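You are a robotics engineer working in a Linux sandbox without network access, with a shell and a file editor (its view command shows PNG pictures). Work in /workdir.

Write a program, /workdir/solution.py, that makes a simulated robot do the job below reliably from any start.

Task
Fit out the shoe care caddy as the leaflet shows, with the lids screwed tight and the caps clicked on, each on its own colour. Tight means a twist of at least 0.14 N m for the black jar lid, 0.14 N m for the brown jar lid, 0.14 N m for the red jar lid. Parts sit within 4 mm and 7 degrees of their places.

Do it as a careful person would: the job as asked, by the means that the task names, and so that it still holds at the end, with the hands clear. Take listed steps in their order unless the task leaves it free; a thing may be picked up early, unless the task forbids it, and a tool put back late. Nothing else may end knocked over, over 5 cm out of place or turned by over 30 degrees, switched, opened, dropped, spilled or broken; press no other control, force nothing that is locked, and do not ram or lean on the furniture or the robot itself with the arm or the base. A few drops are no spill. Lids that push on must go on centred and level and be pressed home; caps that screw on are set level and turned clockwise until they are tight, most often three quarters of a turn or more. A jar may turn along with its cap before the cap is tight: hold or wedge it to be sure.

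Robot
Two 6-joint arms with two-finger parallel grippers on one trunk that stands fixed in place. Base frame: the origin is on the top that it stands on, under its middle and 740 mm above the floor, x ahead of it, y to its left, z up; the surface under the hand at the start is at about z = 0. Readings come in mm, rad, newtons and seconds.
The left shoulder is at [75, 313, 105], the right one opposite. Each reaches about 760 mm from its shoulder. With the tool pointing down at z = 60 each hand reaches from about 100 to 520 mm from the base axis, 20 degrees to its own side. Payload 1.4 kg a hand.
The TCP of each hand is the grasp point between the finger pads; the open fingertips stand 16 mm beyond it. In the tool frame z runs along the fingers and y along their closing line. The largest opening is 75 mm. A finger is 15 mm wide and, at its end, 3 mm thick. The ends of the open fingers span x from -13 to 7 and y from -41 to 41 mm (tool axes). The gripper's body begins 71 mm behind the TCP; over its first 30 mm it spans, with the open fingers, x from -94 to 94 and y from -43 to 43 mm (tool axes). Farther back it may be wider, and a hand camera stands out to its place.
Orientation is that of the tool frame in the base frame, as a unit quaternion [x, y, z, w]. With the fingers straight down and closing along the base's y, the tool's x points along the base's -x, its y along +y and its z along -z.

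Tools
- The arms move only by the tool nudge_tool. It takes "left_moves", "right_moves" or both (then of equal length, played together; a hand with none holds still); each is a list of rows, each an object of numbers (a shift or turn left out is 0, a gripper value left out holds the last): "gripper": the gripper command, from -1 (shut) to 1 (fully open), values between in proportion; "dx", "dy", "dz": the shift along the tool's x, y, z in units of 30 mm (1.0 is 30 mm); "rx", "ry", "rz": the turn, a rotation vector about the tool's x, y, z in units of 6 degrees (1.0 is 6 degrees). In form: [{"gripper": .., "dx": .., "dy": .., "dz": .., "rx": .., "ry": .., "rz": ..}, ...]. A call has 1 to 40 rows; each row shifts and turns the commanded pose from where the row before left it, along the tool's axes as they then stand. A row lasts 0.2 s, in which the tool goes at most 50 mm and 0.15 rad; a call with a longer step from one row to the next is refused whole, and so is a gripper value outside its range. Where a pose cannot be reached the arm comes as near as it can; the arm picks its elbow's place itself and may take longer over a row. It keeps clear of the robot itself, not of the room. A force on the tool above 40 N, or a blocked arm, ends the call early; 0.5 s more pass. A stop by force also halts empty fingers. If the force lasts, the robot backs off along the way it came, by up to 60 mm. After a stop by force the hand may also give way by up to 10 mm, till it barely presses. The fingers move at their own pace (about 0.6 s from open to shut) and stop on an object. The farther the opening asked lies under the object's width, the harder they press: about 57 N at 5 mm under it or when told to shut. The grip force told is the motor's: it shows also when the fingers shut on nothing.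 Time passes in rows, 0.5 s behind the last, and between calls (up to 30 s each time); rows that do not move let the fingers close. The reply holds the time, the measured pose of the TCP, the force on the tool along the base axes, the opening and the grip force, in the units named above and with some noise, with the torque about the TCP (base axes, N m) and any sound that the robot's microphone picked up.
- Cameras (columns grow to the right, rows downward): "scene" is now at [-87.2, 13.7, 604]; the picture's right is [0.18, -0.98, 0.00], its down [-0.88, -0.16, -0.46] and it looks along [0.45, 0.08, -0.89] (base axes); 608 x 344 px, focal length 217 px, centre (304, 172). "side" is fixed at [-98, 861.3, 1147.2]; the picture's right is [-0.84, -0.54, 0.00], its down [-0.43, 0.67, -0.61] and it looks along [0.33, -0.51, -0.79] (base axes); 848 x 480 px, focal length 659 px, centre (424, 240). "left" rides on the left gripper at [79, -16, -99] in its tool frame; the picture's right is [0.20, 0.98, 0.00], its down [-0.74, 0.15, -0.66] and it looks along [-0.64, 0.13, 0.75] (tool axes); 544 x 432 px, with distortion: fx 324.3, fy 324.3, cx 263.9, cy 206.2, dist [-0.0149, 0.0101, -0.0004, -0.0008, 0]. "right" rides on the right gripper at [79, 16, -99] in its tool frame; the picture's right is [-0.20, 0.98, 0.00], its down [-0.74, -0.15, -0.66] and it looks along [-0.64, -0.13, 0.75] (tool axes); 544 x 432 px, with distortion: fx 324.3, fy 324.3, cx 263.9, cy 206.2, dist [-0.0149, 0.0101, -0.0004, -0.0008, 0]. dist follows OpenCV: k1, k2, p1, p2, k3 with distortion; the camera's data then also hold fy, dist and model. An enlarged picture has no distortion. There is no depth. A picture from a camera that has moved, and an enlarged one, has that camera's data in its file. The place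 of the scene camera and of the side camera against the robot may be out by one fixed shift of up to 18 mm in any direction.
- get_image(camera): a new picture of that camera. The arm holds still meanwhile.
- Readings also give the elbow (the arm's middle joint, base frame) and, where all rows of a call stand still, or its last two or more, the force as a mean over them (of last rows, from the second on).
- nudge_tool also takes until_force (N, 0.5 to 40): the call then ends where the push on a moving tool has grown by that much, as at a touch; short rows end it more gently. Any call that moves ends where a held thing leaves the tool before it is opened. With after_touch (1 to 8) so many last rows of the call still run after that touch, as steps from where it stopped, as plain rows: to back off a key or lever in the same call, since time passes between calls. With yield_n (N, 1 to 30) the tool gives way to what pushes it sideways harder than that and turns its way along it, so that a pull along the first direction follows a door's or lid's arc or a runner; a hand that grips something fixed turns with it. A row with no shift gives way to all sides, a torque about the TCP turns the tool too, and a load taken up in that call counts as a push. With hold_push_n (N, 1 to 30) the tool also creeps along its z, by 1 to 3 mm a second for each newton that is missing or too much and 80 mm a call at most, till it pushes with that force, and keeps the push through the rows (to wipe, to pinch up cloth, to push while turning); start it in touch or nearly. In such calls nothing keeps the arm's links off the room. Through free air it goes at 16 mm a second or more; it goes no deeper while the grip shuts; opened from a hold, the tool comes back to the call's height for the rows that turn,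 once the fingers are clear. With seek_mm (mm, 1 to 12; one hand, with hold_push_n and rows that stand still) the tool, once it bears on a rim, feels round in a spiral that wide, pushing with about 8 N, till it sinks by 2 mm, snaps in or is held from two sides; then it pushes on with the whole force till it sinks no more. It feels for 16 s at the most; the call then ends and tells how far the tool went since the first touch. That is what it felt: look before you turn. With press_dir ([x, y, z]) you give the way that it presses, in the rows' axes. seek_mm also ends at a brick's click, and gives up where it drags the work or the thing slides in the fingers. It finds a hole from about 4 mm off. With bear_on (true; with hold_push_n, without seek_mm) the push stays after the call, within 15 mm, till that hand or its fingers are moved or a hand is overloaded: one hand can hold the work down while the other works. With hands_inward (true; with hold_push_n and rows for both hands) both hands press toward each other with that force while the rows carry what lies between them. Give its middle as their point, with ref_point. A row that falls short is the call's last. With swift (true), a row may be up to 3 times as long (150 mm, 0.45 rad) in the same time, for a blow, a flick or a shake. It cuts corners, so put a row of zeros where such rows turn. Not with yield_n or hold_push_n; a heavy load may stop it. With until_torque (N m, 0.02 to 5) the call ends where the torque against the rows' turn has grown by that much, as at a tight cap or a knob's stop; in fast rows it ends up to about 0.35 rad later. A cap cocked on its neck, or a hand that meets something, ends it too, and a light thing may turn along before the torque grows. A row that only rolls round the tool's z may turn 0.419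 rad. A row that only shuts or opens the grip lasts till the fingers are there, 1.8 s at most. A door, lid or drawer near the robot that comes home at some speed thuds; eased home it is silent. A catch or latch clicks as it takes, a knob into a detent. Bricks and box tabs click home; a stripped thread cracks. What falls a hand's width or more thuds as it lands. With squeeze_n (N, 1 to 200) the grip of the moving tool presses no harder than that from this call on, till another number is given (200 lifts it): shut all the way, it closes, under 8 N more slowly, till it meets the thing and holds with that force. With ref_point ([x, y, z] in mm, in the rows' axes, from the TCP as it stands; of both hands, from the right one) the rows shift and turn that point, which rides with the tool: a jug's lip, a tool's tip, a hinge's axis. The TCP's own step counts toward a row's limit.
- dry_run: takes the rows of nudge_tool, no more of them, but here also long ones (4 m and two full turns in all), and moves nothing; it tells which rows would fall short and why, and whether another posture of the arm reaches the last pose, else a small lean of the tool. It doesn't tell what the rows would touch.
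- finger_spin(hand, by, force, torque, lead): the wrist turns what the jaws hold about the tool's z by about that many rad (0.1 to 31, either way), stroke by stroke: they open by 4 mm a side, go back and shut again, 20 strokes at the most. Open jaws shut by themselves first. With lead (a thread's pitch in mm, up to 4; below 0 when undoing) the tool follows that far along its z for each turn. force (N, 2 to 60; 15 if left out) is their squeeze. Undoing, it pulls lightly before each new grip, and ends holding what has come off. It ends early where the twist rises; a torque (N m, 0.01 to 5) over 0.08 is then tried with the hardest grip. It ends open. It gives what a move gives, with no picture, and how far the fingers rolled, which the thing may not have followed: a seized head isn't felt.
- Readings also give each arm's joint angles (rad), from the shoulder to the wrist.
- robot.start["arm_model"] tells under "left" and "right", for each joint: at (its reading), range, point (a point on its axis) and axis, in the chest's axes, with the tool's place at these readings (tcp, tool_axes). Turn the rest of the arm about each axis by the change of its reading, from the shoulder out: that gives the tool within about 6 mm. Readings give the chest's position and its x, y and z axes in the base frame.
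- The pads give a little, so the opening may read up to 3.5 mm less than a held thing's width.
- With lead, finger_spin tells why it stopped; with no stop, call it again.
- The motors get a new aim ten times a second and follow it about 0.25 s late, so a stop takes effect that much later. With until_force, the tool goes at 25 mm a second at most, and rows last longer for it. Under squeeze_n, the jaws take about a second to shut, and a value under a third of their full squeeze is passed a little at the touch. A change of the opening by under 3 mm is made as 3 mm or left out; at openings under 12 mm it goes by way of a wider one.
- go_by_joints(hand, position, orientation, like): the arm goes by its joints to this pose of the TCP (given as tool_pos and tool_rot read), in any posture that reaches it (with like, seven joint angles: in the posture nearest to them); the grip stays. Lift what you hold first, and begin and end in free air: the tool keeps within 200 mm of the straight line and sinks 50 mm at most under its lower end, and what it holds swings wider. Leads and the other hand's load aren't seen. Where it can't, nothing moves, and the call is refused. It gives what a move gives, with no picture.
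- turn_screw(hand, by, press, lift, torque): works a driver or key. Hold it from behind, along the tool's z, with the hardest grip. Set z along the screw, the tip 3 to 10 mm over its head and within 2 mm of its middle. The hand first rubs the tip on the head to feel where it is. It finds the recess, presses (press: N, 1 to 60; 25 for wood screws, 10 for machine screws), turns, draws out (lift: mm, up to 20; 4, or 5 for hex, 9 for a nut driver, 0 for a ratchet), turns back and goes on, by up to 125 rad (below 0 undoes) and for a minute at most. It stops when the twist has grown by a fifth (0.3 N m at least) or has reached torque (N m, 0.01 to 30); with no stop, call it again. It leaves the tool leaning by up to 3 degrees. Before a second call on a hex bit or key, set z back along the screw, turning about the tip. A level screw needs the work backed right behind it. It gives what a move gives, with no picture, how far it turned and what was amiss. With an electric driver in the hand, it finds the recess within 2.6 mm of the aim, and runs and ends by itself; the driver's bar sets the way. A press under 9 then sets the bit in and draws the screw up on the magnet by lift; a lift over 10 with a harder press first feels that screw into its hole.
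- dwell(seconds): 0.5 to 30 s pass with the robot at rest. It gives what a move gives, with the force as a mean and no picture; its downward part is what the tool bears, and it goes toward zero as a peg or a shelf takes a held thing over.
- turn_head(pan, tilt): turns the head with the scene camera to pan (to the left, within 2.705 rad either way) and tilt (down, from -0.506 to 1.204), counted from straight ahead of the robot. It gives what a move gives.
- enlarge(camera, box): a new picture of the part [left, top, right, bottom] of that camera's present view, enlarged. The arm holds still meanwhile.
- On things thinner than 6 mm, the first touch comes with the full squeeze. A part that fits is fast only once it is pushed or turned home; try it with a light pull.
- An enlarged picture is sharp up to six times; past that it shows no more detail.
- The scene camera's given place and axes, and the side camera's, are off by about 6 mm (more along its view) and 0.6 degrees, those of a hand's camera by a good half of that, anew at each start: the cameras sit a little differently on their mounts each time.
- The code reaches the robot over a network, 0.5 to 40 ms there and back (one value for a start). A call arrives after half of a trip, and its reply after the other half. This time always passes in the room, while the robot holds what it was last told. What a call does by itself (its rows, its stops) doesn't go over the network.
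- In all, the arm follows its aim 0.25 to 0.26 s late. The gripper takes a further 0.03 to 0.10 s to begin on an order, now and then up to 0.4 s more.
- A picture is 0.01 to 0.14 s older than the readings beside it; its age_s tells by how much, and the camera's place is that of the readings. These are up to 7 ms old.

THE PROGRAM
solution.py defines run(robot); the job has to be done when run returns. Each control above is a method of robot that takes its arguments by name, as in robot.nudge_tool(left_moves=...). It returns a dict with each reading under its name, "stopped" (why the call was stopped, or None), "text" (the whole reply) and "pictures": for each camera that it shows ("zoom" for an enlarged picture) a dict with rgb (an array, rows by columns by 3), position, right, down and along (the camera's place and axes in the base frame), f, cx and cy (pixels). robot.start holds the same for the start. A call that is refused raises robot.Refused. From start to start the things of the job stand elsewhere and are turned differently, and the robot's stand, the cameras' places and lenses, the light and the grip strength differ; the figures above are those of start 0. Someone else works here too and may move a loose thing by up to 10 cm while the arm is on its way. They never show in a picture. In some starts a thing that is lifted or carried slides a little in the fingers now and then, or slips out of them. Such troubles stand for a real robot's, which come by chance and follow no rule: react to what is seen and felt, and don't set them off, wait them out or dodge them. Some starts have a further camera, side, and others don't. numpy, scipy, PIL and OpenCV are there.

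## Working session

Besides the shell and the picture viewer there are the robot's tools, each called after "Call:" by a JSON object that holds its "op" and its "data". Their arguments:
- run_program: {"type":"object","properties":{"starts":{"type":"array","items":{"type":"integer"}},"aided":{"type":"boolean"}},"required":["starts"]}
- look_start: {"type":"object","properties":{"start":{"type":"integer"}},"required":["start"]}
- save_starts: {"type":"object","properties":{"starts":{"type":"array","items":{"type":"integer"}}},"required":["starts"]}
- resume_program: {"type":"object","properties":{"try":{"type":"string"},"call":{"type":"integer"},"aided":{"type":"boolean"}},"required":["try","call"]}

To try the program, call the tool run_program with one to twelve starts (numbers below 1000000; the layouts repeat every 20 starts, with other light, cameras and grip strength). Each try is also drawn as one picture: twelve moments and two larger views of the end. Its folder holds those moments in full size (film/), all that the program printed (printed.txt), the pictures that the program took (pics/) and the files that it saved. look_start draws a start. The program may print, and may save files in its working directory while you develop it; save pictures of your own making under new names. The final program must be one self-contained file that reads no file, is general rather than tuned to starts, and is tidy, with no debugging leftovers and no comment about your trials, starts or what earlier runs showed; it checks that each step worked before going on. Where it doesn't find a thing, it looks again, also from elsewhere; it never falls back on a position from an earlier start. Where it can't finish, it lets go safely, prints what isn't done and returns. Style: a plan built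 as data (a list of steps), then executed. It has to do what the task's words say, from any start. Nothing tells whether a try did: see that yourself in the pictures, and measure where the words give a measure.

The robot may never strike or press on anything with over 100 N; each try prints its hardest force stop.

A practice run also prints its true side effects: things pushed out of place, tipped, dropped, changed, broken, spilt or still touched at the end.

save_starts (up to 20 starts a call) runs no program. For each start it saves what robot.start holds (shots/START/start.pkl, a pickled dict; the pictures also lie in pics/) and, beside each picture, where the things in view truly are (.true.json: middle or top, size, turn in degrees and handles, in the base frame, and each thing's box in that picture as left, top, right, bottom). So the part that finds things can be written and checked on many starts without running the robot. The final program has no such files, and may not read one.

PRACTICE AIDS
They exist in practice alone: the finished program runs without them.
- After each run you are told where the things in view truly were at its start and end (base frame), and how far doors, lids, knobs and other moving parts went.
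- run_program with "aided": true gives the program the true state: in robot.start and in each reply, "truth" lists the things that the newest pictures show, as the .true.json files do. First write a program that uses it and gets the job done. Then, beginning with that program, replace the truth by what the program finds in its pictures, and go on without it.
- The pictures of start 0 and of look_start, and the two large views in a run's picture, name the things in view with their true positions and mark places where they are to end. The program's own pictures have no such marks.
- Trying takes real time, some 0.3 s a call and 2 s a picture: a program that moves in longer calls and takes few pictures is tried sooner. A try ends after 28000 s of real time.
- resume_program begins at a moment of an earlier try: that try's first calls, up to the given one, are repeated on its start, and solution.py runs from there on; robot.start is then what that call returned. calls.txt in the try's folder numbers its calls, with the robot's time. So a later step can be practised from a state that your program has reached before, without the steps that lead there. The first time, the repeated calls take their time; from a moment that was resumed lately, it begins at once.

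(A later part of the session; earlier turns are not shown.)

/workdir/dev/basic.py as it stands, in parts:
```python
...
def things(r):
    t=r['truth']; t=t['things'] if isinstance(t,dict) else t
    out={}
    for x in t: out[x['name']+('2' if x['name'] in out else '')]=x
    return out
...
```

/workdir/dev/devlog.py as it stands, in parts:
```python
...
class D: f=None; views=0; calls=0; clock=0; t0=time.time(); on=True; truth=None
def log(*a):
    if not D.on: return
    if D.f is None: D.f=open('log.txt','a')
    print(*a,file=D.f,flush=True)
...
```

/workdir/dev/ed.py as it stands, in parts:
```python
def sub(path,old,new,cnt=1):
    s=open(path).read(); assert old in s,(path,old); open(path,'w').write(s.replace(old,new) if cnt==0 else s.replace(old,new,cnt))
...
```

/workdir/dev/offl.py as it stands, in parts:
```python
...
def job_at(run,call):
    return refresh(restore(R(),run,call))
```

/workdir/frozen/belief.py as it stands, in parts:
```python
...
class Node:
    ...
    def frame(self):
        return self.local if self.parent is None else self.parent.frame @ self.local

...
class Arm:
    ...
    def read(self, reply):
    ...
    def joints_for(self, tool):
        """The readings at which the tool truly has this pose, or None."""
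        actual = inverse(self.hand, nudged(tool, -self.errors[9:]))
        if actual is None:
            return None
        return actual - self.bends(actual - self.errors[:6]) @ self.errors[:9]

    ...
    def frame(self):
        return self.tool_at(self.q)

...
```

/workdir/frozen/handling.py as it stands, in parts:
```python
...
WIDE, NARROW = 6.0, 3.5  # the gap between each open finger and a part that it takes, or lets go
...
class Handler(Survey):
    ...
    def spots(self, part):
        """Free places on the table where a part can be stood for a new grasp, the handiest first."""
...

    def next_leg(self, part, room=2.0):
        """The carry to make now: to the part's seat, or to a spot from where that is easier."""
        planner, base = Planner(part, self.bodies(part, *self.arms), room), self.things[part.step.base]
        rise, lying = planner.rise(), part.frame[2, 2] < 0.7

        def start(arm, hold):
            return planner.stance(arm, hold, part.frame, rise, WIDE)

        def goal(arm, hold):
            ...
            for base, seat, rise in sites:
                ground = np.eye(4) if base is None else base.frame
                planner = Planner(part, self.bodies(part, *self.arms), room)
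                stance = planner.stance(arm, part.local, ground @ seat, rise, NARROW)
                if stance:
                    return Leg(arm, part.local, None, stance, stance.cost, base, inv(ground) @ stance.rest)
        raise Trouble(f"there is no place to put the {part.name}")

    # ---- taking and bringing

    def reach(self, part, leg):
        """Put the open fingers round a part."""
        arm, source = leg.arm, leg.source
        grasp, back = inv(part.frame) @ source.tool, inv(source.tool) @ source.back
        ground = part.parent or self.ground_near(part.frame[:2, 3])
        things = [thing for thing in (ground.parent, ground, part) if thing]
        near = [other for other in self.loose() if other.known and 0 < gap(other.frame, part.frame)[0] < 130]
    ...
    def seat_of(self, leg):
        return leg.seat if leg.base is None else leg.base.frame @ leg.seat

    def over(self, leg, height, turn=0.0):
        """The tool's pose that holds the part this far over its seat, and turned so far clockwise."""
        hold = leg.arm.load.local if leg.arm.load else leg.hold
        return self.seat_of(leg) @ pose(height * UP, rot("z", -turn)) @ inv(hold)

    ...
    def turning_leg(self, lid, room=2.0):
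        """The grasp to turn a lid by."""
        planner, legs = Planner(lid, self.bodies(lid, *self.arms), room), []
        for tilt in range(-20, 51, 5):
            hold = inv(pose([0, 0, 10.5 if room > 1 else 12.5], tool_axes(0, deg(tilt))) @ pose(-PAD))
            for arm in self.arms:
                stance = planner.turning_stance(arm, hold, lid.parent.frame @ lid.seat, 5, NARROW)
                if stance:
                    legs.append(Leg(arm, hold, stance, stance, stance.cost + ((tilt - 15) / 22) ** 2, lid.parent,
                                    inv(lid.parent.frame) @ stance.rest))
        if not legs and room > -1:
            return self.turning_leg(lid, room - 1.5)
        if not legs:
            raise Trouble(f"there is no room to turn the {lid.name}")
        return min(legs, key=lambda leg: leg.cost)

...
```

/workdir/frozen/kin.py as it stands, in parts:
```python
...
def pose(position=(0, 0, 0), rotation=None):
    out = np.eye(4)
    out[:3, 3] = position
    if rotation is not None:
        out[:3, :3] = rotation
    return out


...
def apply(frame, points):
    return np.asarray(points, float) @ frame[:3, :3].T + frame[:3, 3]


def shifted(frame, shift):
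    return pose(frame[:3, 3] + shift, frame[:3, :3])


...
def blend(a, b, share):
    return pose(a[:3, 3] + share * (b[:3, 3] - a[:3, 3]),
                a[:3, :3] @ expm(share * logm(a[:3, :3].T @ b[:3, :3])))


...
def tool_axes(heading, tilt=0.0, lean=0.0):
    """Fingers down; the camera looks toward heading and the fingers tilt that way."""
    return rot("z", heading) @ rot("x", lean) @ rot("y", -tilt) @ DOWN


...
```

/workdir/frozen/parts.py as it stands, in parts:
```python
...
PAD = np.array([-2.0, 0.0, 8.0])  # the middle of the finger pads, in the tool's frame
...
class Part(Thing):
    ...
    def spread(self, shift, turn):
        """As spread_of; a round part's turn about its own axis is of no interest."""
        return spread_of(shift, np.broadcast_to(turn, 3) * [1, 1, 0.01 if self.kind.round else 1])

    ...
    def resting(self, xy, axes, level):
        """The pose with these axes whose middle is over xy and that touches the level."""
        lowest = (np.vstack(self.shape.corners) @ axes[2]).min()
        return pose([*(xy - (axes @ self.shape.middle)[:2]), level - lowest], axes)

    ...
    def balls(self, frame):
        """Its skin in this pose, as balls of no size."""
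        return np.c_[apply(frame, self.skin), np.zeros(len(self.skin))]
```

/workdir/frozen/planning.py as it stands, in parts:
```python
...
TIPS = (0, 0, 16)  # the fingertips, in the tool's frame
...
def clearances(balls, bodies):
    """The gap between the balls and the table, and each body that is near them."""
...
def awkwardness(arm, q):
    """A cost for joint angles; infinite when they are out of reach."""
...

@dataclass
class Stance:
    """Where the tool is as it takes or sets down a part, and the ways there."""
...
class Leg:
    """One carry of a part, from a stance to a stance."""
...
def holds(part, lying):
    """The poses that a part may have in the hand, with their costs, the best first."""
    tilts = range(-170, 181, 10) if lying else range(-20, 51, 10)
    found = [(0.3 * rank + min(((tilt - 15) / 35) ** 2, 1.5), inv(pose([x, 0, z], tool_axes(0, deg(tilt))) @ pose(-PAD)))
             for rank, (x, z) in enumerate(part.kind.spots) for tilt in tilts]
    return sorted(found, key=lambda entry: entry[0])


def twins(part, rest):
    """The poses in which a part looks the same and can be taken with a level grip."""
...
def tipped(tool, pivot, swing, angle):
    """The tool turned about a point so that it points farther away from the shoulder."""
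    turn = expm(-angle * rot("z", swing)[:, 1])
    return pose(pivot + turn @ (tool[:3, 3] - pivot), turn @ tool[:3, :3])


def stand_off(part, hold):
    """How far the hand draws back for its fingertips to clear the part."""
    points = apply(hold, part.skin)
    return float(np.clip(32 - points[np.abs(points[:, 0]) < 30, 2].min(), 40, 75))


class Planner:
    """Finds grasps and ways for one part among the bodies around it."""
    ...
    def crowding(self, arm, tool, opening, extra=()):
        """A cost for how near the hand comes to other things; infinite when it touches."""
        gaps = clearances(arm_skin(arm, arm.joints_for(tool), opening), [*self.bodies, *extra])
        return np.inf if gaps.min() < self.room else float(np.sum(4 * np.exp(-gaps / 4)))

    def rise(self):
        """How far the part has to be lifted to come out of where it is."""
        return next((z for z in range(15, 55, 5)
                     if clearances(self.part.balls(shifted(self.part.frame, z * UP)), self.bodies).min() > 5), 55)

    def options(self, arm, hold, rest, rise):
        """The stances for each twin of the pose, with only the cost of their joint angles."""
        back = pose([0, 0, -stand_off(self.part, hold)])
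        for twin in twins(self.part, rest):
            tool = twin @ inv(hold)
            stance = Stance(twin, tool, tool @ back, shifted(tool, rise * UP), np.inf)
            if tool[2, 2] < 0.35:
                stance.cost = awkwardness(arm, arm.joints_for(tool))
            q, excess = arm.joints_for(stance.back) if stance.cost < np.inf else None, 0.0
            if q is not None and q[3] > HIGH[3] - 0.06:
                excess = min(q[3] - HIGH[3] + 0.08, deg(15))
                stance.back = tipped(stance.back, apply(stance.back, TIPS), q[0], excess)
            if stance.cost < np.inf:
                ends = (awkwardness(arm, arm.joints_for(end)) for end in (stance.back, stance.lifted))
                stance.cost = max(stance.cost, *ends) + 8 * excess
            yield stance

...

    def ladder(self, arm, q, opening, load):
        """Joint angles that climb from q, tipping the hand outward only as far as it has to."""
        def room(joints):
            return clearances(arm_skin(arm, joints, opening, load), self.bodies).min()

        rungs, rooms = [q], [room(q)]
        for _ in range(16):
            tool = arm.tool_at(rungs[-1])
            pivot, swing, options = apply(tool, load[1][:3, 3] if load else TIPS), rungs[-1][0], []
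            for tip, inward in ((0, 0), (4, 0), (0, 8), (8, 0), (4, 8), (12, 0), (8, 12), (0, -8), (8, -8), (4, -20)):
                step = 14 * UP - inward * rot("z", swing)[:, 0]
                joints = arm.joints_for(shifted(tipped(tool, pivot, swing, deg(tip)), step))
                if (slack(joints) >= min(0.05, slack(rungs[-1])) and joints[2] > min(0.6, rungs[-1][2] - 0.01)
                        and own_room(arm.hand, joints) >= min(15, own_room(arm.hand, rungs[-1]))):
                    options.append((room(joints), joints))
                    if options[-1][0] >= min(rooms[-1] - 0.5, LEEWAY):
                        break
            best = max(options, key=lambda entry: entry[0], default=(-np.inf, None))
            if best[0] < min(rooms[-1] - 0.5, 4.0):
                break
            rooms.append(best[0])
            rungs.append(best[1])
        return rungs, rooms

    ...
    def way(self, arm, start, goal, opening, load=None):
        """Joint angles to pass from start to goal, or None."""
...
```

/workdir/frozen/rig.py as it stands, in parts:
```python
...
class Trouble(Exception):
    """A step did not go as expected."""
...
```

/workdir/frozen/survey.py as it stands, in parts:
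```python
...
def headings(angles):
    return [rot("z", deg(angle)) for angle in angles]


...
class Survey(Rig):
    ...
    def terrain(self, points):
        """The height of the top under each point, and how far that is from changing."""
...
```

```bash
cd /workdir/dev && cat kin.py solid.py devlog.py offl.py q6.py freeze stub.txt
```

```text
import numpy as np
from scipy.spatial.transform import Rotation

# ---------------------------------------------------------------- geometry

def rot(axis, angle):
    c, s = np.cos(angle), np.sin(angle)
    if axis == "x":
        return np.array([[1, 0, 0], [0, c, -s], [0, s, c]])
    if axis == "y":
        return np.array([[c, 0, s], [0, 1, 0], [-s, 0, c]])
    return np.array([[c, -s, 0], [s, c, 0], [0, 0, 1]])


def expm(vector):
    return Rotation.from_rotvec(vector).as_matrix()


def logm(matrix):
    return Rotation.from_matrix(matrix[:3, :3]).as_rotvec()


def pose(position=(0, 0, 0), rotation=None):
    out = np.eye(4)
    out[:3, 3] = position
    if rotation is not None:
        out[:3, :3] = rotation
    return out


def inv(frame):
    return pose(-frame[:3, :3].T @ frame[:3, 3], frame[:3, :3].T)


def apply(frame, points):
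    return np.asarray(points, float) @ frame[:3, :3].T + frame[:3, 3]


def shifted(frame, shift):
    return pose(frame[:3, 3] + shift, frame[:3, :3])


def unit(vector):
    vector = np.asarray(vector, float)
    return vector / (np.linalg.norm(vector, axis=-1, keepdims=True) + 1e-12)


def wrap(angle):
    return (angle + np.pi) % (2 * np.pi) - np.pi


def blend(a, b, share):
    return pose(a[:3, 3] + share * (b[:3, 3] - a[:3, 3]),
                a[:3, :3] @ expm(share * logm(a[:3, :3].T @ b[:3, :3])))


def gap(a, b):
    """Distance (mm) and angle (rad) between two poses."""
    return np.linalg.norm(a[:3, 3] - b[:3, 3]), np.linalg.norm(logm(a[:3, :3].T @ b[:3, :3]))


DOWN = np.diag([-1.0, 1.0, -1.0])
UP = np.array([0.0, 0.0, 1.0])
deg = np.radians


def tool_axes(heading, tilt=0.0, lean=0.0):
    """Fingers down; the camera looks toward heading and the fingers tilt that way."""
    return rot("z", heading) @ rot("x", lean) @ rot("y", -tilt) @ DOWN


# -------------------------------------------------------------- kinematics
# Joints: swing, shoulder, elbow, wrist pitch, wrist lean, roll, all with the
# same sense on both arms.

SIDE = {"left": 1.0, "right": -1.0}
UPPER, FORE, FORE_BEND, WRIST = 264.0, np.hypot(245.0, 60.0), np.arctan2(60.0, 245.0), 74.0
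TOOL = np.array([44.0, 0.0, 166.3])
LOW = np.array([-2.4, -1.5, 0.33, -1.5, -1.45, -2.03])
HIGH = np.array([2.4, 2.0, 3.0, 1.52, 1.45, 2.03])
STIFFNESS = np.array([200.0, 260.0, 280.0, 11.5, 9.5, 8.0])  # N m a radian


def joints_of(hand, reading):
    q, s = reading, SIDE[hand]
    return np.array([-s * q[0], q[1], q[3], q[4], s * (q[5] - np.pi / 2), s * q[6]])


def chain(hand, q):
    """Tool pose, with a point on each joint's axis and those axes."""
    base = np.array([60.0, 300.0 * SIDE[hand], 105.0])
    swing = rot("z", q[0])
    shoulder = base + 20.0 * swing[:, 0]
    elbow = shoulder + UPPER * swing @ rot("y", q[1])[:, 2]
    knuckle = elbow + FORE * swing @ rot("y", q[1] + q[2] - FORE_BEND)[:, 2]
    pitched = swing @ rot("y", q[1] + q[2] + q[3] - np.pi)
    wrist = knuckle - WRIST * pitched[:, 2]
    leaned = pitched @ rot("x", q[4])
    axes = leaned @ rot("z", q[5]) @ DOWN
    points = np.array([base, shoulder, elbow, knuckle, wrist, wrist])
    spins = np.array([UP, swing[:, 1], swing[:, 1], swing[:, 1], pitched[:, 0], leaned[:, 2]])
    return pose(wrist + axes @ TOOL, axes), points, spins


def forward(hand, q):
    return chain(hand, q)[0]


def inverse(hand, tool):
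    """Joint angles for a tool pose, or None when it is too far away."""
    wrist = tool[:3, 3] - tool[:3, :3] @ TOOL - [60.0, 300.0 * SIDE[hand], 105.0]
    swing = np.arctan2(wrist[1], wrist[0])
    m = rot("z", -swing) @ tool[:3, :3] @ DOWN
    pitch = np.arctan2(m[0, 2], m[2, 2])
    lean = -np.arcsin(np.clip(m[1, 2], -1, 1))
    roll = np.arctan2(m[1, 0], m[1, 1])
    r = np.hypot(wrist[0], wrist[1]) - 20.0 + WRIST * np.sin(pitch)
    z = wrist[2] + WRIST * np.cos(pitch)
    cosine = (r * r + z * z - UPPER ** 2 - FORE ** 2) / (2 * UPPER * FORE)
    if abs(cosine) > 1:
        return None
    bend = np.arccos(cosine)
    shoulder = np.arctan2(r, z) - np.arctan2(FORE * np.sin(bend), UPPER + FORE * cosine)
    elbow = bend + FORE_BEND
    return np.array([swing, shoulder, elbow, pitch + np.pi - shoulder - elbow, lean, roll])


def strained(hand, q, point, force):
    """The command at which the soft joints rest at q while this force (N) bears on a point of the tool."""
    _, points, spins = chain(hand, q)
    return q - np.sum(spins * np.cross(point - points, force), 1) / 1000 / STIFFNESS


def slack(q):
    """How far the joints are from their limits (below 0: out of reach)."""
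    return -1.0 if q is None else float(min((q - LOW).min(), (HIGH - q).min()))
from kin import *
import cv2
from scipy.ndimage import distance_transform_edt
from scipy.spatial import ConvexHull

# ------------------------------------------------------------------ solids

FAR = 1e6


class Shape:
    """A rigid shape made of convex blocks and of tubes along its z axis.

    A block is (corners, colour); a tube is (x, y, inner radius, outer radius,
    z0, z1, colour).  A colour is RGB, or a pair of them for tops and sides; NaN if unknown.
    Vague blocks take up room, but have no edges to look for.  On a glossy shape
    any face may be the brightest.
    """

    def __init__(self, blocks=(), tubes=(), step=4.0, vague=(), glossy=False):
        sharp, blocks, self.glossy = len(blocks), [*blocks, *vague], glossy
        self.tubes = np.array([t[:6] for t in tubes], float).reshape(-1, 6)
        self.colours = np.array([self._pair(p[-1]) for p in [*blocks, *tubes]])
        self.palette = np.unique([c for c in self.colours.reshape(-1, 3) if np.isfinite(c).all()], axis=0)
        faces, points, tangents, self.corners = [], [np.zeros((0, 3))], [np.zeros((0, 3))], []
        for corners, _ in blocks:
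            corners = np.array(corners, float)
            hull = ConvexHull(corners)
            faces.append(np.unique(hull.equations.round(4) + 0.0, axis=0))
            self.corners.append(corners)
            on = (np.abs(corners @ faces[-1][:, :3].T + faces[-1][:, 3]) < 0.05) & (len(faces) <= sharp)
            for i, j in zip(*np.nonzero(np.triu(on.astype(int) @ on.T >= 2, 1))):
                count = int(np.linalg.norm(corners[j] - corners[i]) / step + 0.6)
                share = (np.arange(count)[:, None] + 0.5) / max(count, 1)
                points.append(corners[i] + share * (corners[j] - corners[i]))
                tangents.append(np.tile(unit(corners[j] - corners[i]), (count, 1)))
        self.planes = np.tile([0, 0, 1.0, -FAR], (len(faces), max(map(len, faces), default=0), 1))
        for k, face in enumerate(faces):
            self.planes[k, :len(face)] = face
        for x, y, inner, outer, z0, z1 in self.tubes:
            self.corners.append(np.array([(x + outer * np.cos(a), y + outer * np.sin(a), z)
                                          for a in np.arange(12) * np.pi / 6 for z in (z0, z1)]))
            for radius in {inner, outer} - {0.0}:
                a = np.linspace(0, 2 * np.pi, max(20, int(2 * np.pi * radius / step)), endpoint=False)
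                for z in (z0, z1):
                    points.append(np.c_[x + radius * np.cos(a), y + radius * np.sin(a), z + 0 * a])
                    tangents.append(np.c_[-np.sin(a), np.cos(a), 0 * a])
        self.points, self.tangents, self.step = np.vstack(points), np.vstack(tangents), step
        every = np.vstack(self.corners)
        self.low, self.high = every.min(0), every.max(0)
        self.middle = (self.low + self.high) / 2
        self.radius = np.linalg.norm(self.high - self.low) / 2

    @staticmethod
    def _pair(colour):
        colour = np.array(colour, float)
        return colour if colour.ndim == 2 else np.array([colour, 0.8 * colour])

    def edges(self, eye):
        """Points and tangents of the creases, and of the outline seen from eye."""
        points, tangents = [self.points], [self.tangents]
        for x, y, _, outer, z0, z1 in self.tubes:
            away = np.hypot(eye[0] - x, eye[1] - y)
            count = int((z1 - z0) / self.step + 0.5)
            if away > outer and count:
                z = z0 + (np.arange(count) + 0.5) / count * (z1 - z0)
                for sign in (-1, 1):
                    a = np.arctan2(eye[1] - y, eye[0] - x) + sign * np.arccos(outer / away)
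                    points.append(np.c_[x + outer * np.cos(a) + 0 * z, y + outer * np.sin(a) + 0 * z, z])
                    tangents.append(np.tile(UP, (count, 1)))
        return np.vstack(points), np.vstack(tangents)

    def cast(self, eye, rays):
        """For each ray: the distance to the first hit, the normal there and the piece hit."""
        depths, normals = [], []
        with np.errstate(divide="ignore", invalid="ignore"):
            if len(self.planes):
                rate = np.einsum("ki,mpi->kmp", rays, self.planes[..., :3])
                t = -(self.planes[..., :3] @ eye + self.planes[..., 3]) / (rate + 1e-12)
                entries = np.where(rate < -1e-12, t, -FAR)
                first = entries.max(2)
                hit = (first < np.where(rate >= -1e-12, t, FAR).min(2)) & (first > 0)
                depths.append(np.where(hit, first, FAR))
                normals.append(self.planes[np.arange(len(self.planes)), entries.argmax(2), :3])
            if len(self.tubes):
                x, y, inner, outer, z0, z1 = self.tubes.T
                ox, oy = eye[0] - x, eye[1] - y
                dx, dy, dz = rays.T[:, :, None]
                a, b = dx * dx + dy * dy, dx * ox + dy * oy
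                best = np.full(b.shape, FAR)
                normal = np.zeros(b.shape + (3,))
                for radius, sign in ((outer, -1), (inner, 1)):
                    t = (-b + sign * np.sqrt(b * b - a * (ox * ox + oy * oy - radius ** 2))) / a
                    z = eye[2] + t * dz
                    hit = (t > 0) & (t < best) & (z >= z0) & (z <= z1) & (radius > 0)
                    best[hit] = t[hit]
                    normal[hit] = -sign * unit(np.stack([ox + t * dx, oy + t * dy, 0 * t], -1)[hit])
                t = (np.where(dz < 0, z1, z0) - eye[2]) / dz
                off = np.hypot(ox + t * dx, oy + t * dy)
                hit = (t > 0) & (t < best) & (off >= inner) & (off <= outer)
                best[hit] = t[hit]
                normal[hit] = (-np.sign(dz) + 0 * t)[hit][:, None] * UP
                depths.append(best)
                normals.append(normal)
        depths, normals = np.hstack(depths), np.hstack(normals)
        piece, row = depths.argmin(1), np.arange(len(rays))
        return depths[row, piece], normals[row, piece], piece

    def distance(self, points):
        """A lower bound of the distance from each point to the shape (below 0: inside)."""
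        best = np.full(len(points), FAR)
        if len(self.planes):
            out = np.einsum("ki,mpi->kmp", points, self.planes[..., :3]) + self.planes[..., 3]
            best = out.max(2).min(1)
        if len(self.tubes):
            x, y, inner, outer, z0, z1 = self.tubes.T
            off = np.hypot(points[:, :1] - x, points[:, 1:2] - y)
            across = np.maximum(off - outer, np.where(inner > 0, inner - off, -FAR))
            along = np.maximum(z0 - points[:, 2:], points[:, 2:] - z1)
            out = np.where((across > 0) & (along > 0), np.hypot(across, along), np.maximum(across, along))
            best = np.minimum(best, out.min(1))
        return best


def box(x0, x1, y0, y1, z0, z1):
    return np.array([(x, y, z) for x in (x0, x1) for y in (y0, y1) for z in (z0, z1)], float)


def plate(outline, thickness):
    """Corners of an upright plate with this convex outline in x and z."""
    return [(x, y, z) for x, z in outline for y in (-thickness / 2, thickness / 2)]


TABLE_COLOUR = np.array([180.0, 138.0, 90.0])


def trace(bodies, eye, rays, flat=False):
    """Distance, expected colour and body number (-1: the table) along each ray.
    With flat, each face has either the colour of a top or that of a side."""
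    depth = np.where(rays[:, 2] < -0.02, eye[2] / np.maximum(-rays[:, 2], 0.02), FAR / 2)
    colour = np.tile(TABLE_COLOUR, (len(rays), 1))
    owner = np.full(len(rays), -1)
    for number, (shape, frame) in enumerate(bodies):
        to = apply(frame, shape.middle) - eye
        near = np.nonzero(to @ to - np.maximum(rays @ to, 0) ** 2 < shape.radius ** 2)[0]
        if not len(near):
            continue
        t, normal, piece = shape.cast(apply(inv(frame), eye), rays[near] @ frame[:3, :3])
        first = t < depth[near]
        rows, lit = near[first], np.clip(normal[first] @ frame[2, :3], 0, 1)[:, None]
        depth[rows], owner[rows], lit = t[first], number, lit.round() if flat else lit
        colour[rows] = lit * shape.colours[piece[first], 0] + (1 - lit) * shape.colours[piece[first], 1]
    return depth, colour, owner
import os, pickle, time, cv2, numpy as np
from vision import *
np.set_printoptions(precision=2,suppress=True,linewidth=200)
class D: f=None; views=0; calls=0; clock=0; t0=time.time(); on=True; truth=None
def log(*a):
    if not D.on: return
    if D.f is None: D.f=open('log.txt','a')
    print(*a,file=D.f,flush=True)
def log_call(rig,control,args,r):
    D.clock=r['clock']
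    if not D.on: return
    hs=[h for h in SIDE if h+'_moves' in args or args.get('hand')==h]
    opt={k:v for k,v in args.items() if not k.endswith('_moves')}
    for a in rig.arms:
        if a.hand in hs:
            rows=args.get(a.hand+'_moves',[]); g=[x['gripper'] for x in rows if 'gripper' in x]
            extra=[l for l in r['text'].split('\n') if l.strip() and not any(l.startswith(p) for p in('clock','left_','right_','chest','head','left joints','right joints','truth'))]
            log(f"#{D.calls} t={r['clock']:.1f} {a.hand[0]} {control[:5]} n={len(rows)} {opt or ''} {'g=%.1f'%(37.5*(1+g[0])) if g else ''} tool={a.frame[:3,3]} F={a.force} M={a.moment} w={a.opening} ff={r[a.hand+'_finger_force']}",r['stopped'] or '',' | '.join(extra)[:400])
def log_view(rig,view,picture):
    D.views+=1; view.number=D.views
    if not D.on: return
    os.makedirs('v',exist_ok=True)
    p={k:v for k,v in picture.items() if k!='rgb'}; p['png']=cv2.imencode('.png',picture['rgb'])[1]
    p['frame']=view.frame; p['things']={n:t.frame for n,t in rig.things.items() if t.known}
    p['arms']={a.hand:(a.frame,a.opening,a.reading) for a in rig.arms}
    p['truth']=D.truth
    pickle.dump(p,open(f'v/{D.views}.pkl','wb'))
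    log(f"view {D.views} #{D.calls} cam={view.frame[:3,3]} f={view.f:.0f} cpu={time.process_time():.0f} wall={time.time()-D.t0:.0f}")
def log_fit(rig,view,thing,fit,blur,spread):
    if not D.on: return
    t=twist_of(thing.frame,fit.frame); name=getattr(thing,'name',None) or thing.hand
    log(f"   fit v{view.number} {name}: share {fit.share:.2f} n {fit.count} blur {blur:.1f} d {t[:3]} {np.degrees(t[3:])} chi {np.sqrt(t@np.linalg.solve(spread,t)):.1f}")
    with open(f'v/{view.number}.fits','ab') as f: pickle.dump((name,inv(view.frame)@fit.frame,fit.share,fit.count,inv(view.frame)@thing.frame),f)
class Counted:
    """Counts the calls, as calls.txt does."""
    def __init__(s,robot): s._r=robot; s.start=robot.start; s.Refused=getattr(robot,'Refused',Exception)
    def __getattr__(s,n):
        f=getattr(s._r,n)
        def g(**k):
            D.calls+=1
            r=f(**k)
            if r.get('truth'): D.truth=r['truth']
            return r
        return g
def checkpoint(job,tag):
    if not D.on: return
    os.makedirs('ck',exist_ok=True)
    robot=job.robot; job.robot=None
    pickle.dump((job,D.calls,D.views),open(f'ck/{D.calls}.pkl','wb')); job.robot=robot
    log(f'=== checkpoint {D.calls} {tag}')
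def restore(robot,run,call):
    import glob
    job,D.calls,D.views=pickle.load(open(f'/workdir/runs/{run}/ck/{call}.pkl','rb'))
    job.robot=Counted(robot)
    return job
def refresh(job):
    import survey,belief,parts
    S={n:s for n,s,*_ in survey.FURNISHINGS}
    for n,t in job.things.items():
        if n in S: t.shape=S[n]
    for st in parts.PLAN:
        new=parts.Part(belief.Belief(),st); t=job.things[st.name]
        for k,v in new.__dict__.items():
            if k in('shape','step','kind','seat','skin') or k not in t.__dict__: setattr(t,k,v)
    for t in job.things.values(): t.__dict__.setdefault('done',False)
    new=type(job)(job.robot)
    for k,v in new.__dict__.items():
        if k not in job.__dict__: setattr(job,k,v)
    for a,b in zip(job.arms,new.arms):
        for k,v in b.__dict__.items():
            if k not in a.__dict__: setattr(a,k,v)
    return job
def log_truth(*names):
    if not D.truth: return
    T=D.truth['things'] if isinstance(D.truth,dict) else D.truth
    log('   truth',[{k:v for k,v in t.items() if k not in('box','size')} for t in T if any(n in t['name'] for n in names)])
def log_spring(arm,poses):
    if D.on and poses and np.linalg.norm(arm.force)+10*np.linalg.norm(arm.moment)>4:
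        with open('spring.pkl','ab') as f: pickle.dump((arm.hand,inverse(arm.hand,poses[-1]),arm.q,arm.force,arm.moment),f)
def truth_of(key):
    if not D.truth: return ''
    T=D.truth['things'] if isinstance(D.truth,dict) else D.truth
    return ' '.join(f"{t['centre']} y{t['yaw']:.0f} t{t['tilt']}" for t in T if key in t['name'] and 'daub' not in t['name'])
from vv import *
from job import *
import devlog
class R:
    def __init__(s,st=12): s.start=pickle.load(open(f'/workdir/shots/{st}/start.pkl','rb'))
def job_at(run,call):
    return refresh(restore(R(),run,call))
from offl import *
s=job_at(sys.argv[1],int(sys.argv[2])); part=s.things[sys.argv[3]]
print(part.frame.round(2),part.known)
pl=Planner(part,s.bodies(part,*s.arms),2.0); print('rise',pl.rise()); arm=s.arms[1]
sp=s.spots(part); print([r[:3,3] for r in sp])
base=s.things[part.step.base]
for c,h in holds(part,True):
    a=pl.stance(arm,h,part.frame,pl.rise(),WIDE)
    if a or min(o.cost for o in pl.options(arm,h,part.frame,15))<np.inf and abs(inv(h)[2,2])>0.3 and abs(inv(h)[2,2])<0.8:
        bs=[pl.stance(arm,h,r,15,WIDE) for r in sp[:3]]; g=pl.stance(arm,h,base.frame@part.seat,part.kind.depth+14,NARROW)
        print(inv(h)[:3,3].round(),inv(h)[:3,2].round(2),a and round(a.cost,1),[b and round(b.cost,1) for b in bs],g and round(g.cost,1))
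#!/bin/bash
rm -rf /workdir/frozen; mkdir /workdir/frozen; cd /workdir/dev
cp kin.py solid.py vision.py models.py belief.py parts.py planning.py rig.py survey.py handling.py job.py devlog.py /workdir/frozen/
sed 's#/workdir/dev#/workdir/frozen#' stub.txt > /workdir/solution.py
import os; os.environ['OMP_NUM_THREADS']='1'
import sys; sys.path.insert(0,'/workdir/dev')
from job import *
```

```bash
cd /workdir/dev && cat ed.py vv.py lg && python - <<'EOF'
from ed import *
sub('planning.py','''@dataclass
class Stance:''','''@dataclass(eq=False)
class Site:
    """A place where a part rests."""
    base: Thing  # what it is on; None for the table
    rest: np.ndarray  # its pose in the room
    rise: float  # how far it has to be lifted to come clear
    margin: float  # the gap between it and each open finger


@dataclass
class Stance:''')
sub('planning.py','''    tilts = range(-170, 181, 10) if lying else range(-20, 51, 10)
    found = [(0.3 * rank + min(((tilt - 15) / 35) ** 2, 1.5), inv(pose([x, 0, z], tool_axes(0, deg(tilt))) @ pose(-PAD)))
             for rank, (x, z) in enumerate(part.kind.spots) for tilt in tilts]
    return sorted(found, key=lambda entry: entry[0])
''','''    tilts = [*range(-170, 181, 10), *range(-135, 136, 90)] if lying else range(-20, 51, 10)
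    found = [(0.3 * rank + min(((tilt - 15) / 35) ** 2, 1.5), inv(pose([x, 0, z], tool_axes(0, deg(tilt))) @ pose(-PAD)))
             for rank, (x, z) in enumerate(part.kind.spots) for tilt in tilts]
    return sorted(found, key=lambda entry: entry[0])
''')
s=open('planning.py').read()
a=s.index('    def options(self'); b=s.index('    def ladder(self')
s=s[:a]+'''    def options(self, arm, hold, site):
        """The stances for each twin of the pose, with only the cost of their joint angles."""
        back = pose([0, 0, -stand_off(self.part, hold)])
        for twin in twins(self.part, site.rest):
            tool = twin @ inv(hold)
            stance = Stance(twin, tool, tool @ back, shifted(tool, site.rise * UP), np.inf)
            if tool[2, 2] < 0.35:
                stance.cost = awkwardness(arm, arm.joints_for(tool))
            q, excess = arm.joints_for(stance.back) if stance.cost < np.inf else None, 0.0
            if q is not None and q[3] > HIGH[3] - 0.06:
                excess = min(q[3] - HIGH[3] + 0.08, deg(15))
                stance.back = tipped(stance.back, apply(stance.back, TIPS), q[0], excess)
            if stance.cost < np.inf:
                ends = (awkwardness(arm, arm.joints_for(end)) for end in (stance.back, stance.lifted))
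                stance.cost = max(stance.cost, *ends) + 8 * excess
            yield stance

    def stance(self, arm, hold, site):
        """The best stance at a site, or None."""
        best, opening, key = None, self.part.kind.width + 2 * site.margin, (arm.hand, hold.tobytes(), site)
        if key in self.memory:
            return self.memory[key]
        for stance in sorted(self.options(arm, hold, site), key=lambda s: s.cost):
            bound = best.cost if best else np.inf
            if stance.cost >= bound:
                break
            stance.cost += self.crowding(arm, stance.tool, opening, [(self.part.shape, stance.rest)])
            if stance.cost < bound:
                ways = (blend(stance.tool, stance.back, 0.4), stance.back, blend(stance.tool, stance.lifted, 0.5),
                        stance.lifted)
                stance.cost += max(self.crowding(arm, tool, opening) for tool in ways)
            if stance.cost < bound:
                best = stance
        self.memory[key] = best
        return best

    def turning_stance(self, arm, hold, site):
        """The stance from which the hand can turn a lid farthest clockwise, or None."""
        options, opening = list(self.options(arm, hold, site)), self.part.kind.width + 2 * site.margin
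        for stance in options:
            if stance.cost < np.inf:
                stance.cost += self.crowding(arm, stance.tool, opening)
        best, best_cost = None, np.inf
        for first, stance in enumerate(options):
            for count in range(2, 10):
                costs = [options[first - k].cost for k in range(count + 1)]
                cost = 0.5 * (max(costs) + np.mean(costs)) + 14 / count
                if cost < best_cost and self.crowding(arm, stance.back, opening) < np.inf:
                    best, best_cost = replace(stance, cost=cost, sweep=deg(10 * count)), cost
        return best

    def leg(self, arms, start, goal, bound):
        """The best carry between two sites that costs less than bound, or None."""
        best, order = None, sorted((goal, start), key=lambda site: abs(site.rest[2, 2]) < 0.7)
        for arm in arms:
            for cost, hold in holds(self.part, min(start.rest[2, 2], goal.rest[2, 2]) < 0.7):
                for site in order:
                    stance = self.stance(arm, hold, site) if cost < bound else None
                    cost += stance.cost if stance else np.inf
                if cost < bound:
                    source, target = (self.stance(arm, hold, site) for site in (start, goal))
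                    if self.way(arm, arm.joints_for(source.lifted), arm.joints_for(target.lifted),
                                self.part.kind.width, (self.part, hold)):
                        best, bound = Leg(arm, hold, source, target, cost, goal.base), cost
        return best

    def journey(self, arms, start, goal, stages, bound=np.inf):
        """The best series of carries that stops at one site of each stage, or None."""
        if not stages:
            leg = self.leg(arms, start, goal, bound)
            return leg and [leg]
        best = None
        for stop in stages[-1]:
            last = self.leg(arms, stop, goal, bound)
            before = last and self.journey(arms, start, stop, stages[:-1], bound - last.cost)
            if before:
                best = [*before, last]
                bound = sum(leg.cost for leg in best) - 2 * len(stages)
        return best

'''+s[b:]
open('planning.py','w').write(s)

s=open('handling.py').read()
a=s.index('    def next_leg(self'); b=s.index('    # ---- taking and bringing')
s=s[:a]+'''    def seat_site(self, part):
        base = self.things[part.step.base]
        return Site(base, base.frame @ part.seat, part.kind.depth + 14, NARROW)

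    def standing_sites(self, part):
        if part.step.racked:
            rack = self.things["rack"]
            return [Site(rack, rack.frame @ pose([*part.step.racked, MAT_TOP]), part.kind.depth + 14, WIDE)]
        return [Site(None, rest, 15, WIDE) for rest in self.spots(part)]

    def lying_sites(self, part):
        rests = [part.resting(spot[:2, 3], turn @ rot("x", np.pi / 2), spot[2, 3])
                 for spot in self.spots(part)[:4] for turn in headings(range(0, 360, 45))]
        bodies = self.bodies(part, *self.arms)
        return [Site(None, rest, 15, WIDE) for rest in rests if np.ptp(self.terrain(apply(rest, part.skin))[0]) == 0
                and clearances(part.balls(shifted(rest, 12 * UP)), bodies).min() > 10]

    def next_leg(self, part):
        """The carry to make now: to the part's seat, or to a place from where that is easier."""
        goal, standing, legs = self.seat_site(part), self.standing_sites(part), None
        for room in (2.0, -1.0):
            planner = Planner(part, self.bodies(part, *self.arms), room)
            start = Site(part.parent, part.frame, planner.rise(), WIDE)
            legs = planner.journey(self.arms, start, goal, [])
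            if not legs or legs[0].cost > 16 and not part.parent:
                legs = planner.journey(self.arms, start, goal, [standing], legs[0].cost - 10 if legs else np.inf) or legs
            if not legs and part.kind.round and part.frame[2, 2] < 0.7:
                lying = self.lying_sites(part)
                legs = (planner.journey(self.arms, start, goal, [lying, standing])
                        or planner.journey(self.arms, start, goal, [lying]))
            if legs:
                leg = legs[0]
                leg.seat = leg.target.tool @ inv(leg.source.tool) @ part.frame
                leg.seat = leg.seat if leg.base is None else inv(leg.base.frame) @ leg.seat
                log('leg', part.name, leg.arm.hand, 'to', leg.base and leg.base.name, 'costs', [round(l.cost, 1) for l in legs], 'hold', inv(leg.hold)[:3, 3], inv(leg.hold)[:3, 2])  # dev
                return leg
        raise Trouble(f"the {part.name} can't be reached")

    def leg_in_hand(self, part, aside):
        """The carry for a part that is held: to its seat or, with aside, only to a place of rest."""
        arm, sites = part.parent, [self.seat_site(part)] * (not aside) + self.standing_sites(part)
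        for room, site in product((2.0, -1.0), sites + (self.lying_sites(part) if part.kind.round else [])):
            stance = Planner(part, self.bodies(part, *self.arms), room).stance(arm, part.local, site)
            if stance:
                seat = stance.rest if site.base is None else inv(site.base.frame) @ stance.rest
                return Leg(arm, part.local, None, stance, stance.cost, site.base, seat)
        raise Trouble(f"there is no place to put the {part.name}")

'''+s[b:]
s=s.replace('''        return self.seat_of(leg) @ pose(height * UP, rot("z", -turn)) @ inv(hold)''','''        return shifted(self.seat_of(leg), height * UP) @ pose(rotation=rot("z", -turn)) @ inv(hold)''')
s=s.replace('''planner.turning_stance(arm, hold, lid.parent.frame @ lid.seat, 5, NARROW)''','''planner.turning_stance(arm, hold, replace(self.seat_site(lid), rise=5))''')
open('handling.py','w').write(s)
EOF
cat > q7.py <<'EOF'
from offl import *
import time
s=job_at(sys.argv[1],int(sys.argv[2])); part=s.things[sys.argv[3]]
print(part.frame.round(2),part.known)
devlog.D.on=False
import handling
handling.log=print
for k in range(4):
    t=time.time(); leg=s.next_leg(part); print('time %.1f'%(time.time()-t),'seat',leg.seat[:3,3],leg.seat[:3,2], 'q',leg.arm.joints_for(leg.source.tool),leg.arm.joints_for(leg.target.tool))
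    if leg.base is s.things[part.step.base]: break
    part.put(leg.seat,part.spread(1,1),leg.base)
EOF
export OMP_NUM_THREADS=1; (python q7.py 038_start4 569 "blue bottle" & python q7.py 038_start17 515 "white bottle"; wait; python q7.py 038_start18 594 "blue bottle") 2>&1
```

```text
def sub(path,old,new,cnt=1):
    s=open(path).read(); assert old in s,(path,old); open(path,'w').write(s.replace(old,new) if cnt==0 else s.replace(old,new,cnt))
def between(path,a,b,new):
    s=open(path).read(); i=s.index(a); j=len(s) if b is None else s.index(b,i); open(path,'w').write(s[:i]+new+s[j:])
"""vv.py run views cols scale [crop] : overlay logged views (last good fit per thing, else belief)"""
from dbg import *
from survey import *
import glob
D.on=False
def shapes():
    S={n:s for n,s,*_ in FURNISHINGS}; b=Belief()
    for s in PLAN: S[s.name]=Part(b,s).shape
    return S
def rundir(r): return sorted(glob.glob(f'/workdir/runs/{r}*'),key=len)[0]
def loadview(r,n):
    p=pickle.load(open(f'{rundir(r)}/v/{n}.pkl','rb')); p['rgb']=cv2.imdecode(p['png'],1); fits=[]
    if os.path.exists(f'{rundir(r)}/v/{n}.fits'):
        f=open(f'{rundir(r)}/v/{n}.fits','rb')
        while True:
            try: fits.append(pickle.load(f))
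            except EOFError: break
    v=View(p,p['frame']); return v,p,fits
def show(r,n,scale,crop=None,raw=False):
    v,p,fits=loadview(r,n); S=shapes()
    B={k:(S[k],f) for k,f in p['things'].items()}
    for h,(f,o,_) in p['arms'].items(): B[h]=(gripper_shape(round(o)),f); S[h]=B[h][0]
    best={}
    for name,rel,sh,cnt,prior in fits:
        if cnt and sh>=best.get(name,0)-0.02: best[name]=sh; B[name]=(S[name],v.frame@rel)
    names=list(B); balance(v,list(B.values()))
    return overlay(v,list(B.values()),draw=[] if raw else [names.index(k) for k in best],scale=scale,crop=crop)
if __name__=='__main__':
    a=sys.argv; ns=eval(a[2]); crop=eval(a[5]) if len(a)>5 else None
    montage([show(a[1],abs(n),float(a[4]),crop,n<0) for n in ns],int(a[3]),labels=ns)
#!/bin/bash
# lg run [from-pattern] : compact log
f=/workdir/runs/$1/log.txt
sed -n "/${2:-.}/,\$p" $f | sed -E 's/ +/ /g; s/\[ /[/g; s/ \]/]/g; s/ cpu=[0-9]+ wall=[0-9]+//; s/ nudge//' | cut -c1-${W:-190}
[[  -0.02    0.      1.    469.59]
 [   1.      0.      0.02 -209.48]
 [   0.      1.     -0.     14.85]
 [   0.      0.      0.      1.  ]] True
leg white bottle right to None costs [np.float64(6.7), np.float64(5.3), np.float64(3.3)] hold [-7.53  0.   56.64] [0.98 0.   0.17]
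time 39.7 seat [116.77 -66.77  15.1 ] [ 0.71 -0.71  0.  ] q [ 0.17  0.88  0.95  1.14 -0.01 -0.15] [ 1.02 -0.14  2.36  0.98 -0.15 -1.82]
leg white bottle right to caddy costs [np.float64(6.3)] hold [-7.93  0.   62.27] [ 0.87  0.   -0.5 ]
time 3.1 seat [-76.  49.   8.] [ 0. -0.  1.] q [ 0.48  0.01  2.45  0.86  0.52 -1.24] [ 0.85  0.1   2.3  -0.29 -0.13 -0.07]
[[   0.02   -0.      1.    464.92]
 [   1.      0.     -0.02 -300.3 ]
 [  -0.      1.      0.     15.21]
 [   0.      0.      0.      1.  ]] True
leg blue bottle right to None costs [np.float64(9.7), np.float64(6.2), np.float64(2.6)] hold [-7.53  0.   41.64] [0.98 0.   0.17]
time 75.0 seat [191.77   8.23  15.1 ] [ 0.71 -0.71  0.  ] q [-0.01  0.72  1.21  0.98 -0.   -0.  ] [ 1.    0.25  1.93  0.96 -0.17 -1.78]
leg blue bottle right to caddy costs [np.float64(7.3)] hold [-7.93  0.   62.27] [ 0.87  0.   -0.5 ]
time 3.4 seat [114.  49.   8.] [ 0. -0.  1.] q [ 0.59  0.35  2.02  0.84  0.51 -1.35] [ 1.39 -0.05  2.45 -0.33 -0.15 -0.08]
[[   0.05   -0.      1.    424.45]
 [   1.      0.     -0.05 -269.58]
 [   0.      1.      0.     15.07]
 [   0.      0.      0.      1.  ]] True
leg blue bottle right to None costs [np.float64(6.9), np.float64(4.2), np.float64(2.6)] hold [-8.  0. 58.] [ 1.  0. -0.]
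time 46.9 seat [191.77 -41.77  23.1 ] [ 0.71 -0.71  0.  ] q [ 0.03  0.83  1.04  1.27  0.04 -0.02] [ 0.71  0.1   2.1   0.95  0.04 -1.44]
leg blue bottle right to caddy costs [np.float64(5.1)] hold [-7.41  0.   63.61] [ 0.77  0.   -0.64]
time 4.0 seat [114.  49.   8.] [-0. -0.  1.] q [ 0.37  0.39  2.05  1.02  0.68 -0.99] [0.85 0.1  2.14 0.03 0.17 0.19]
```

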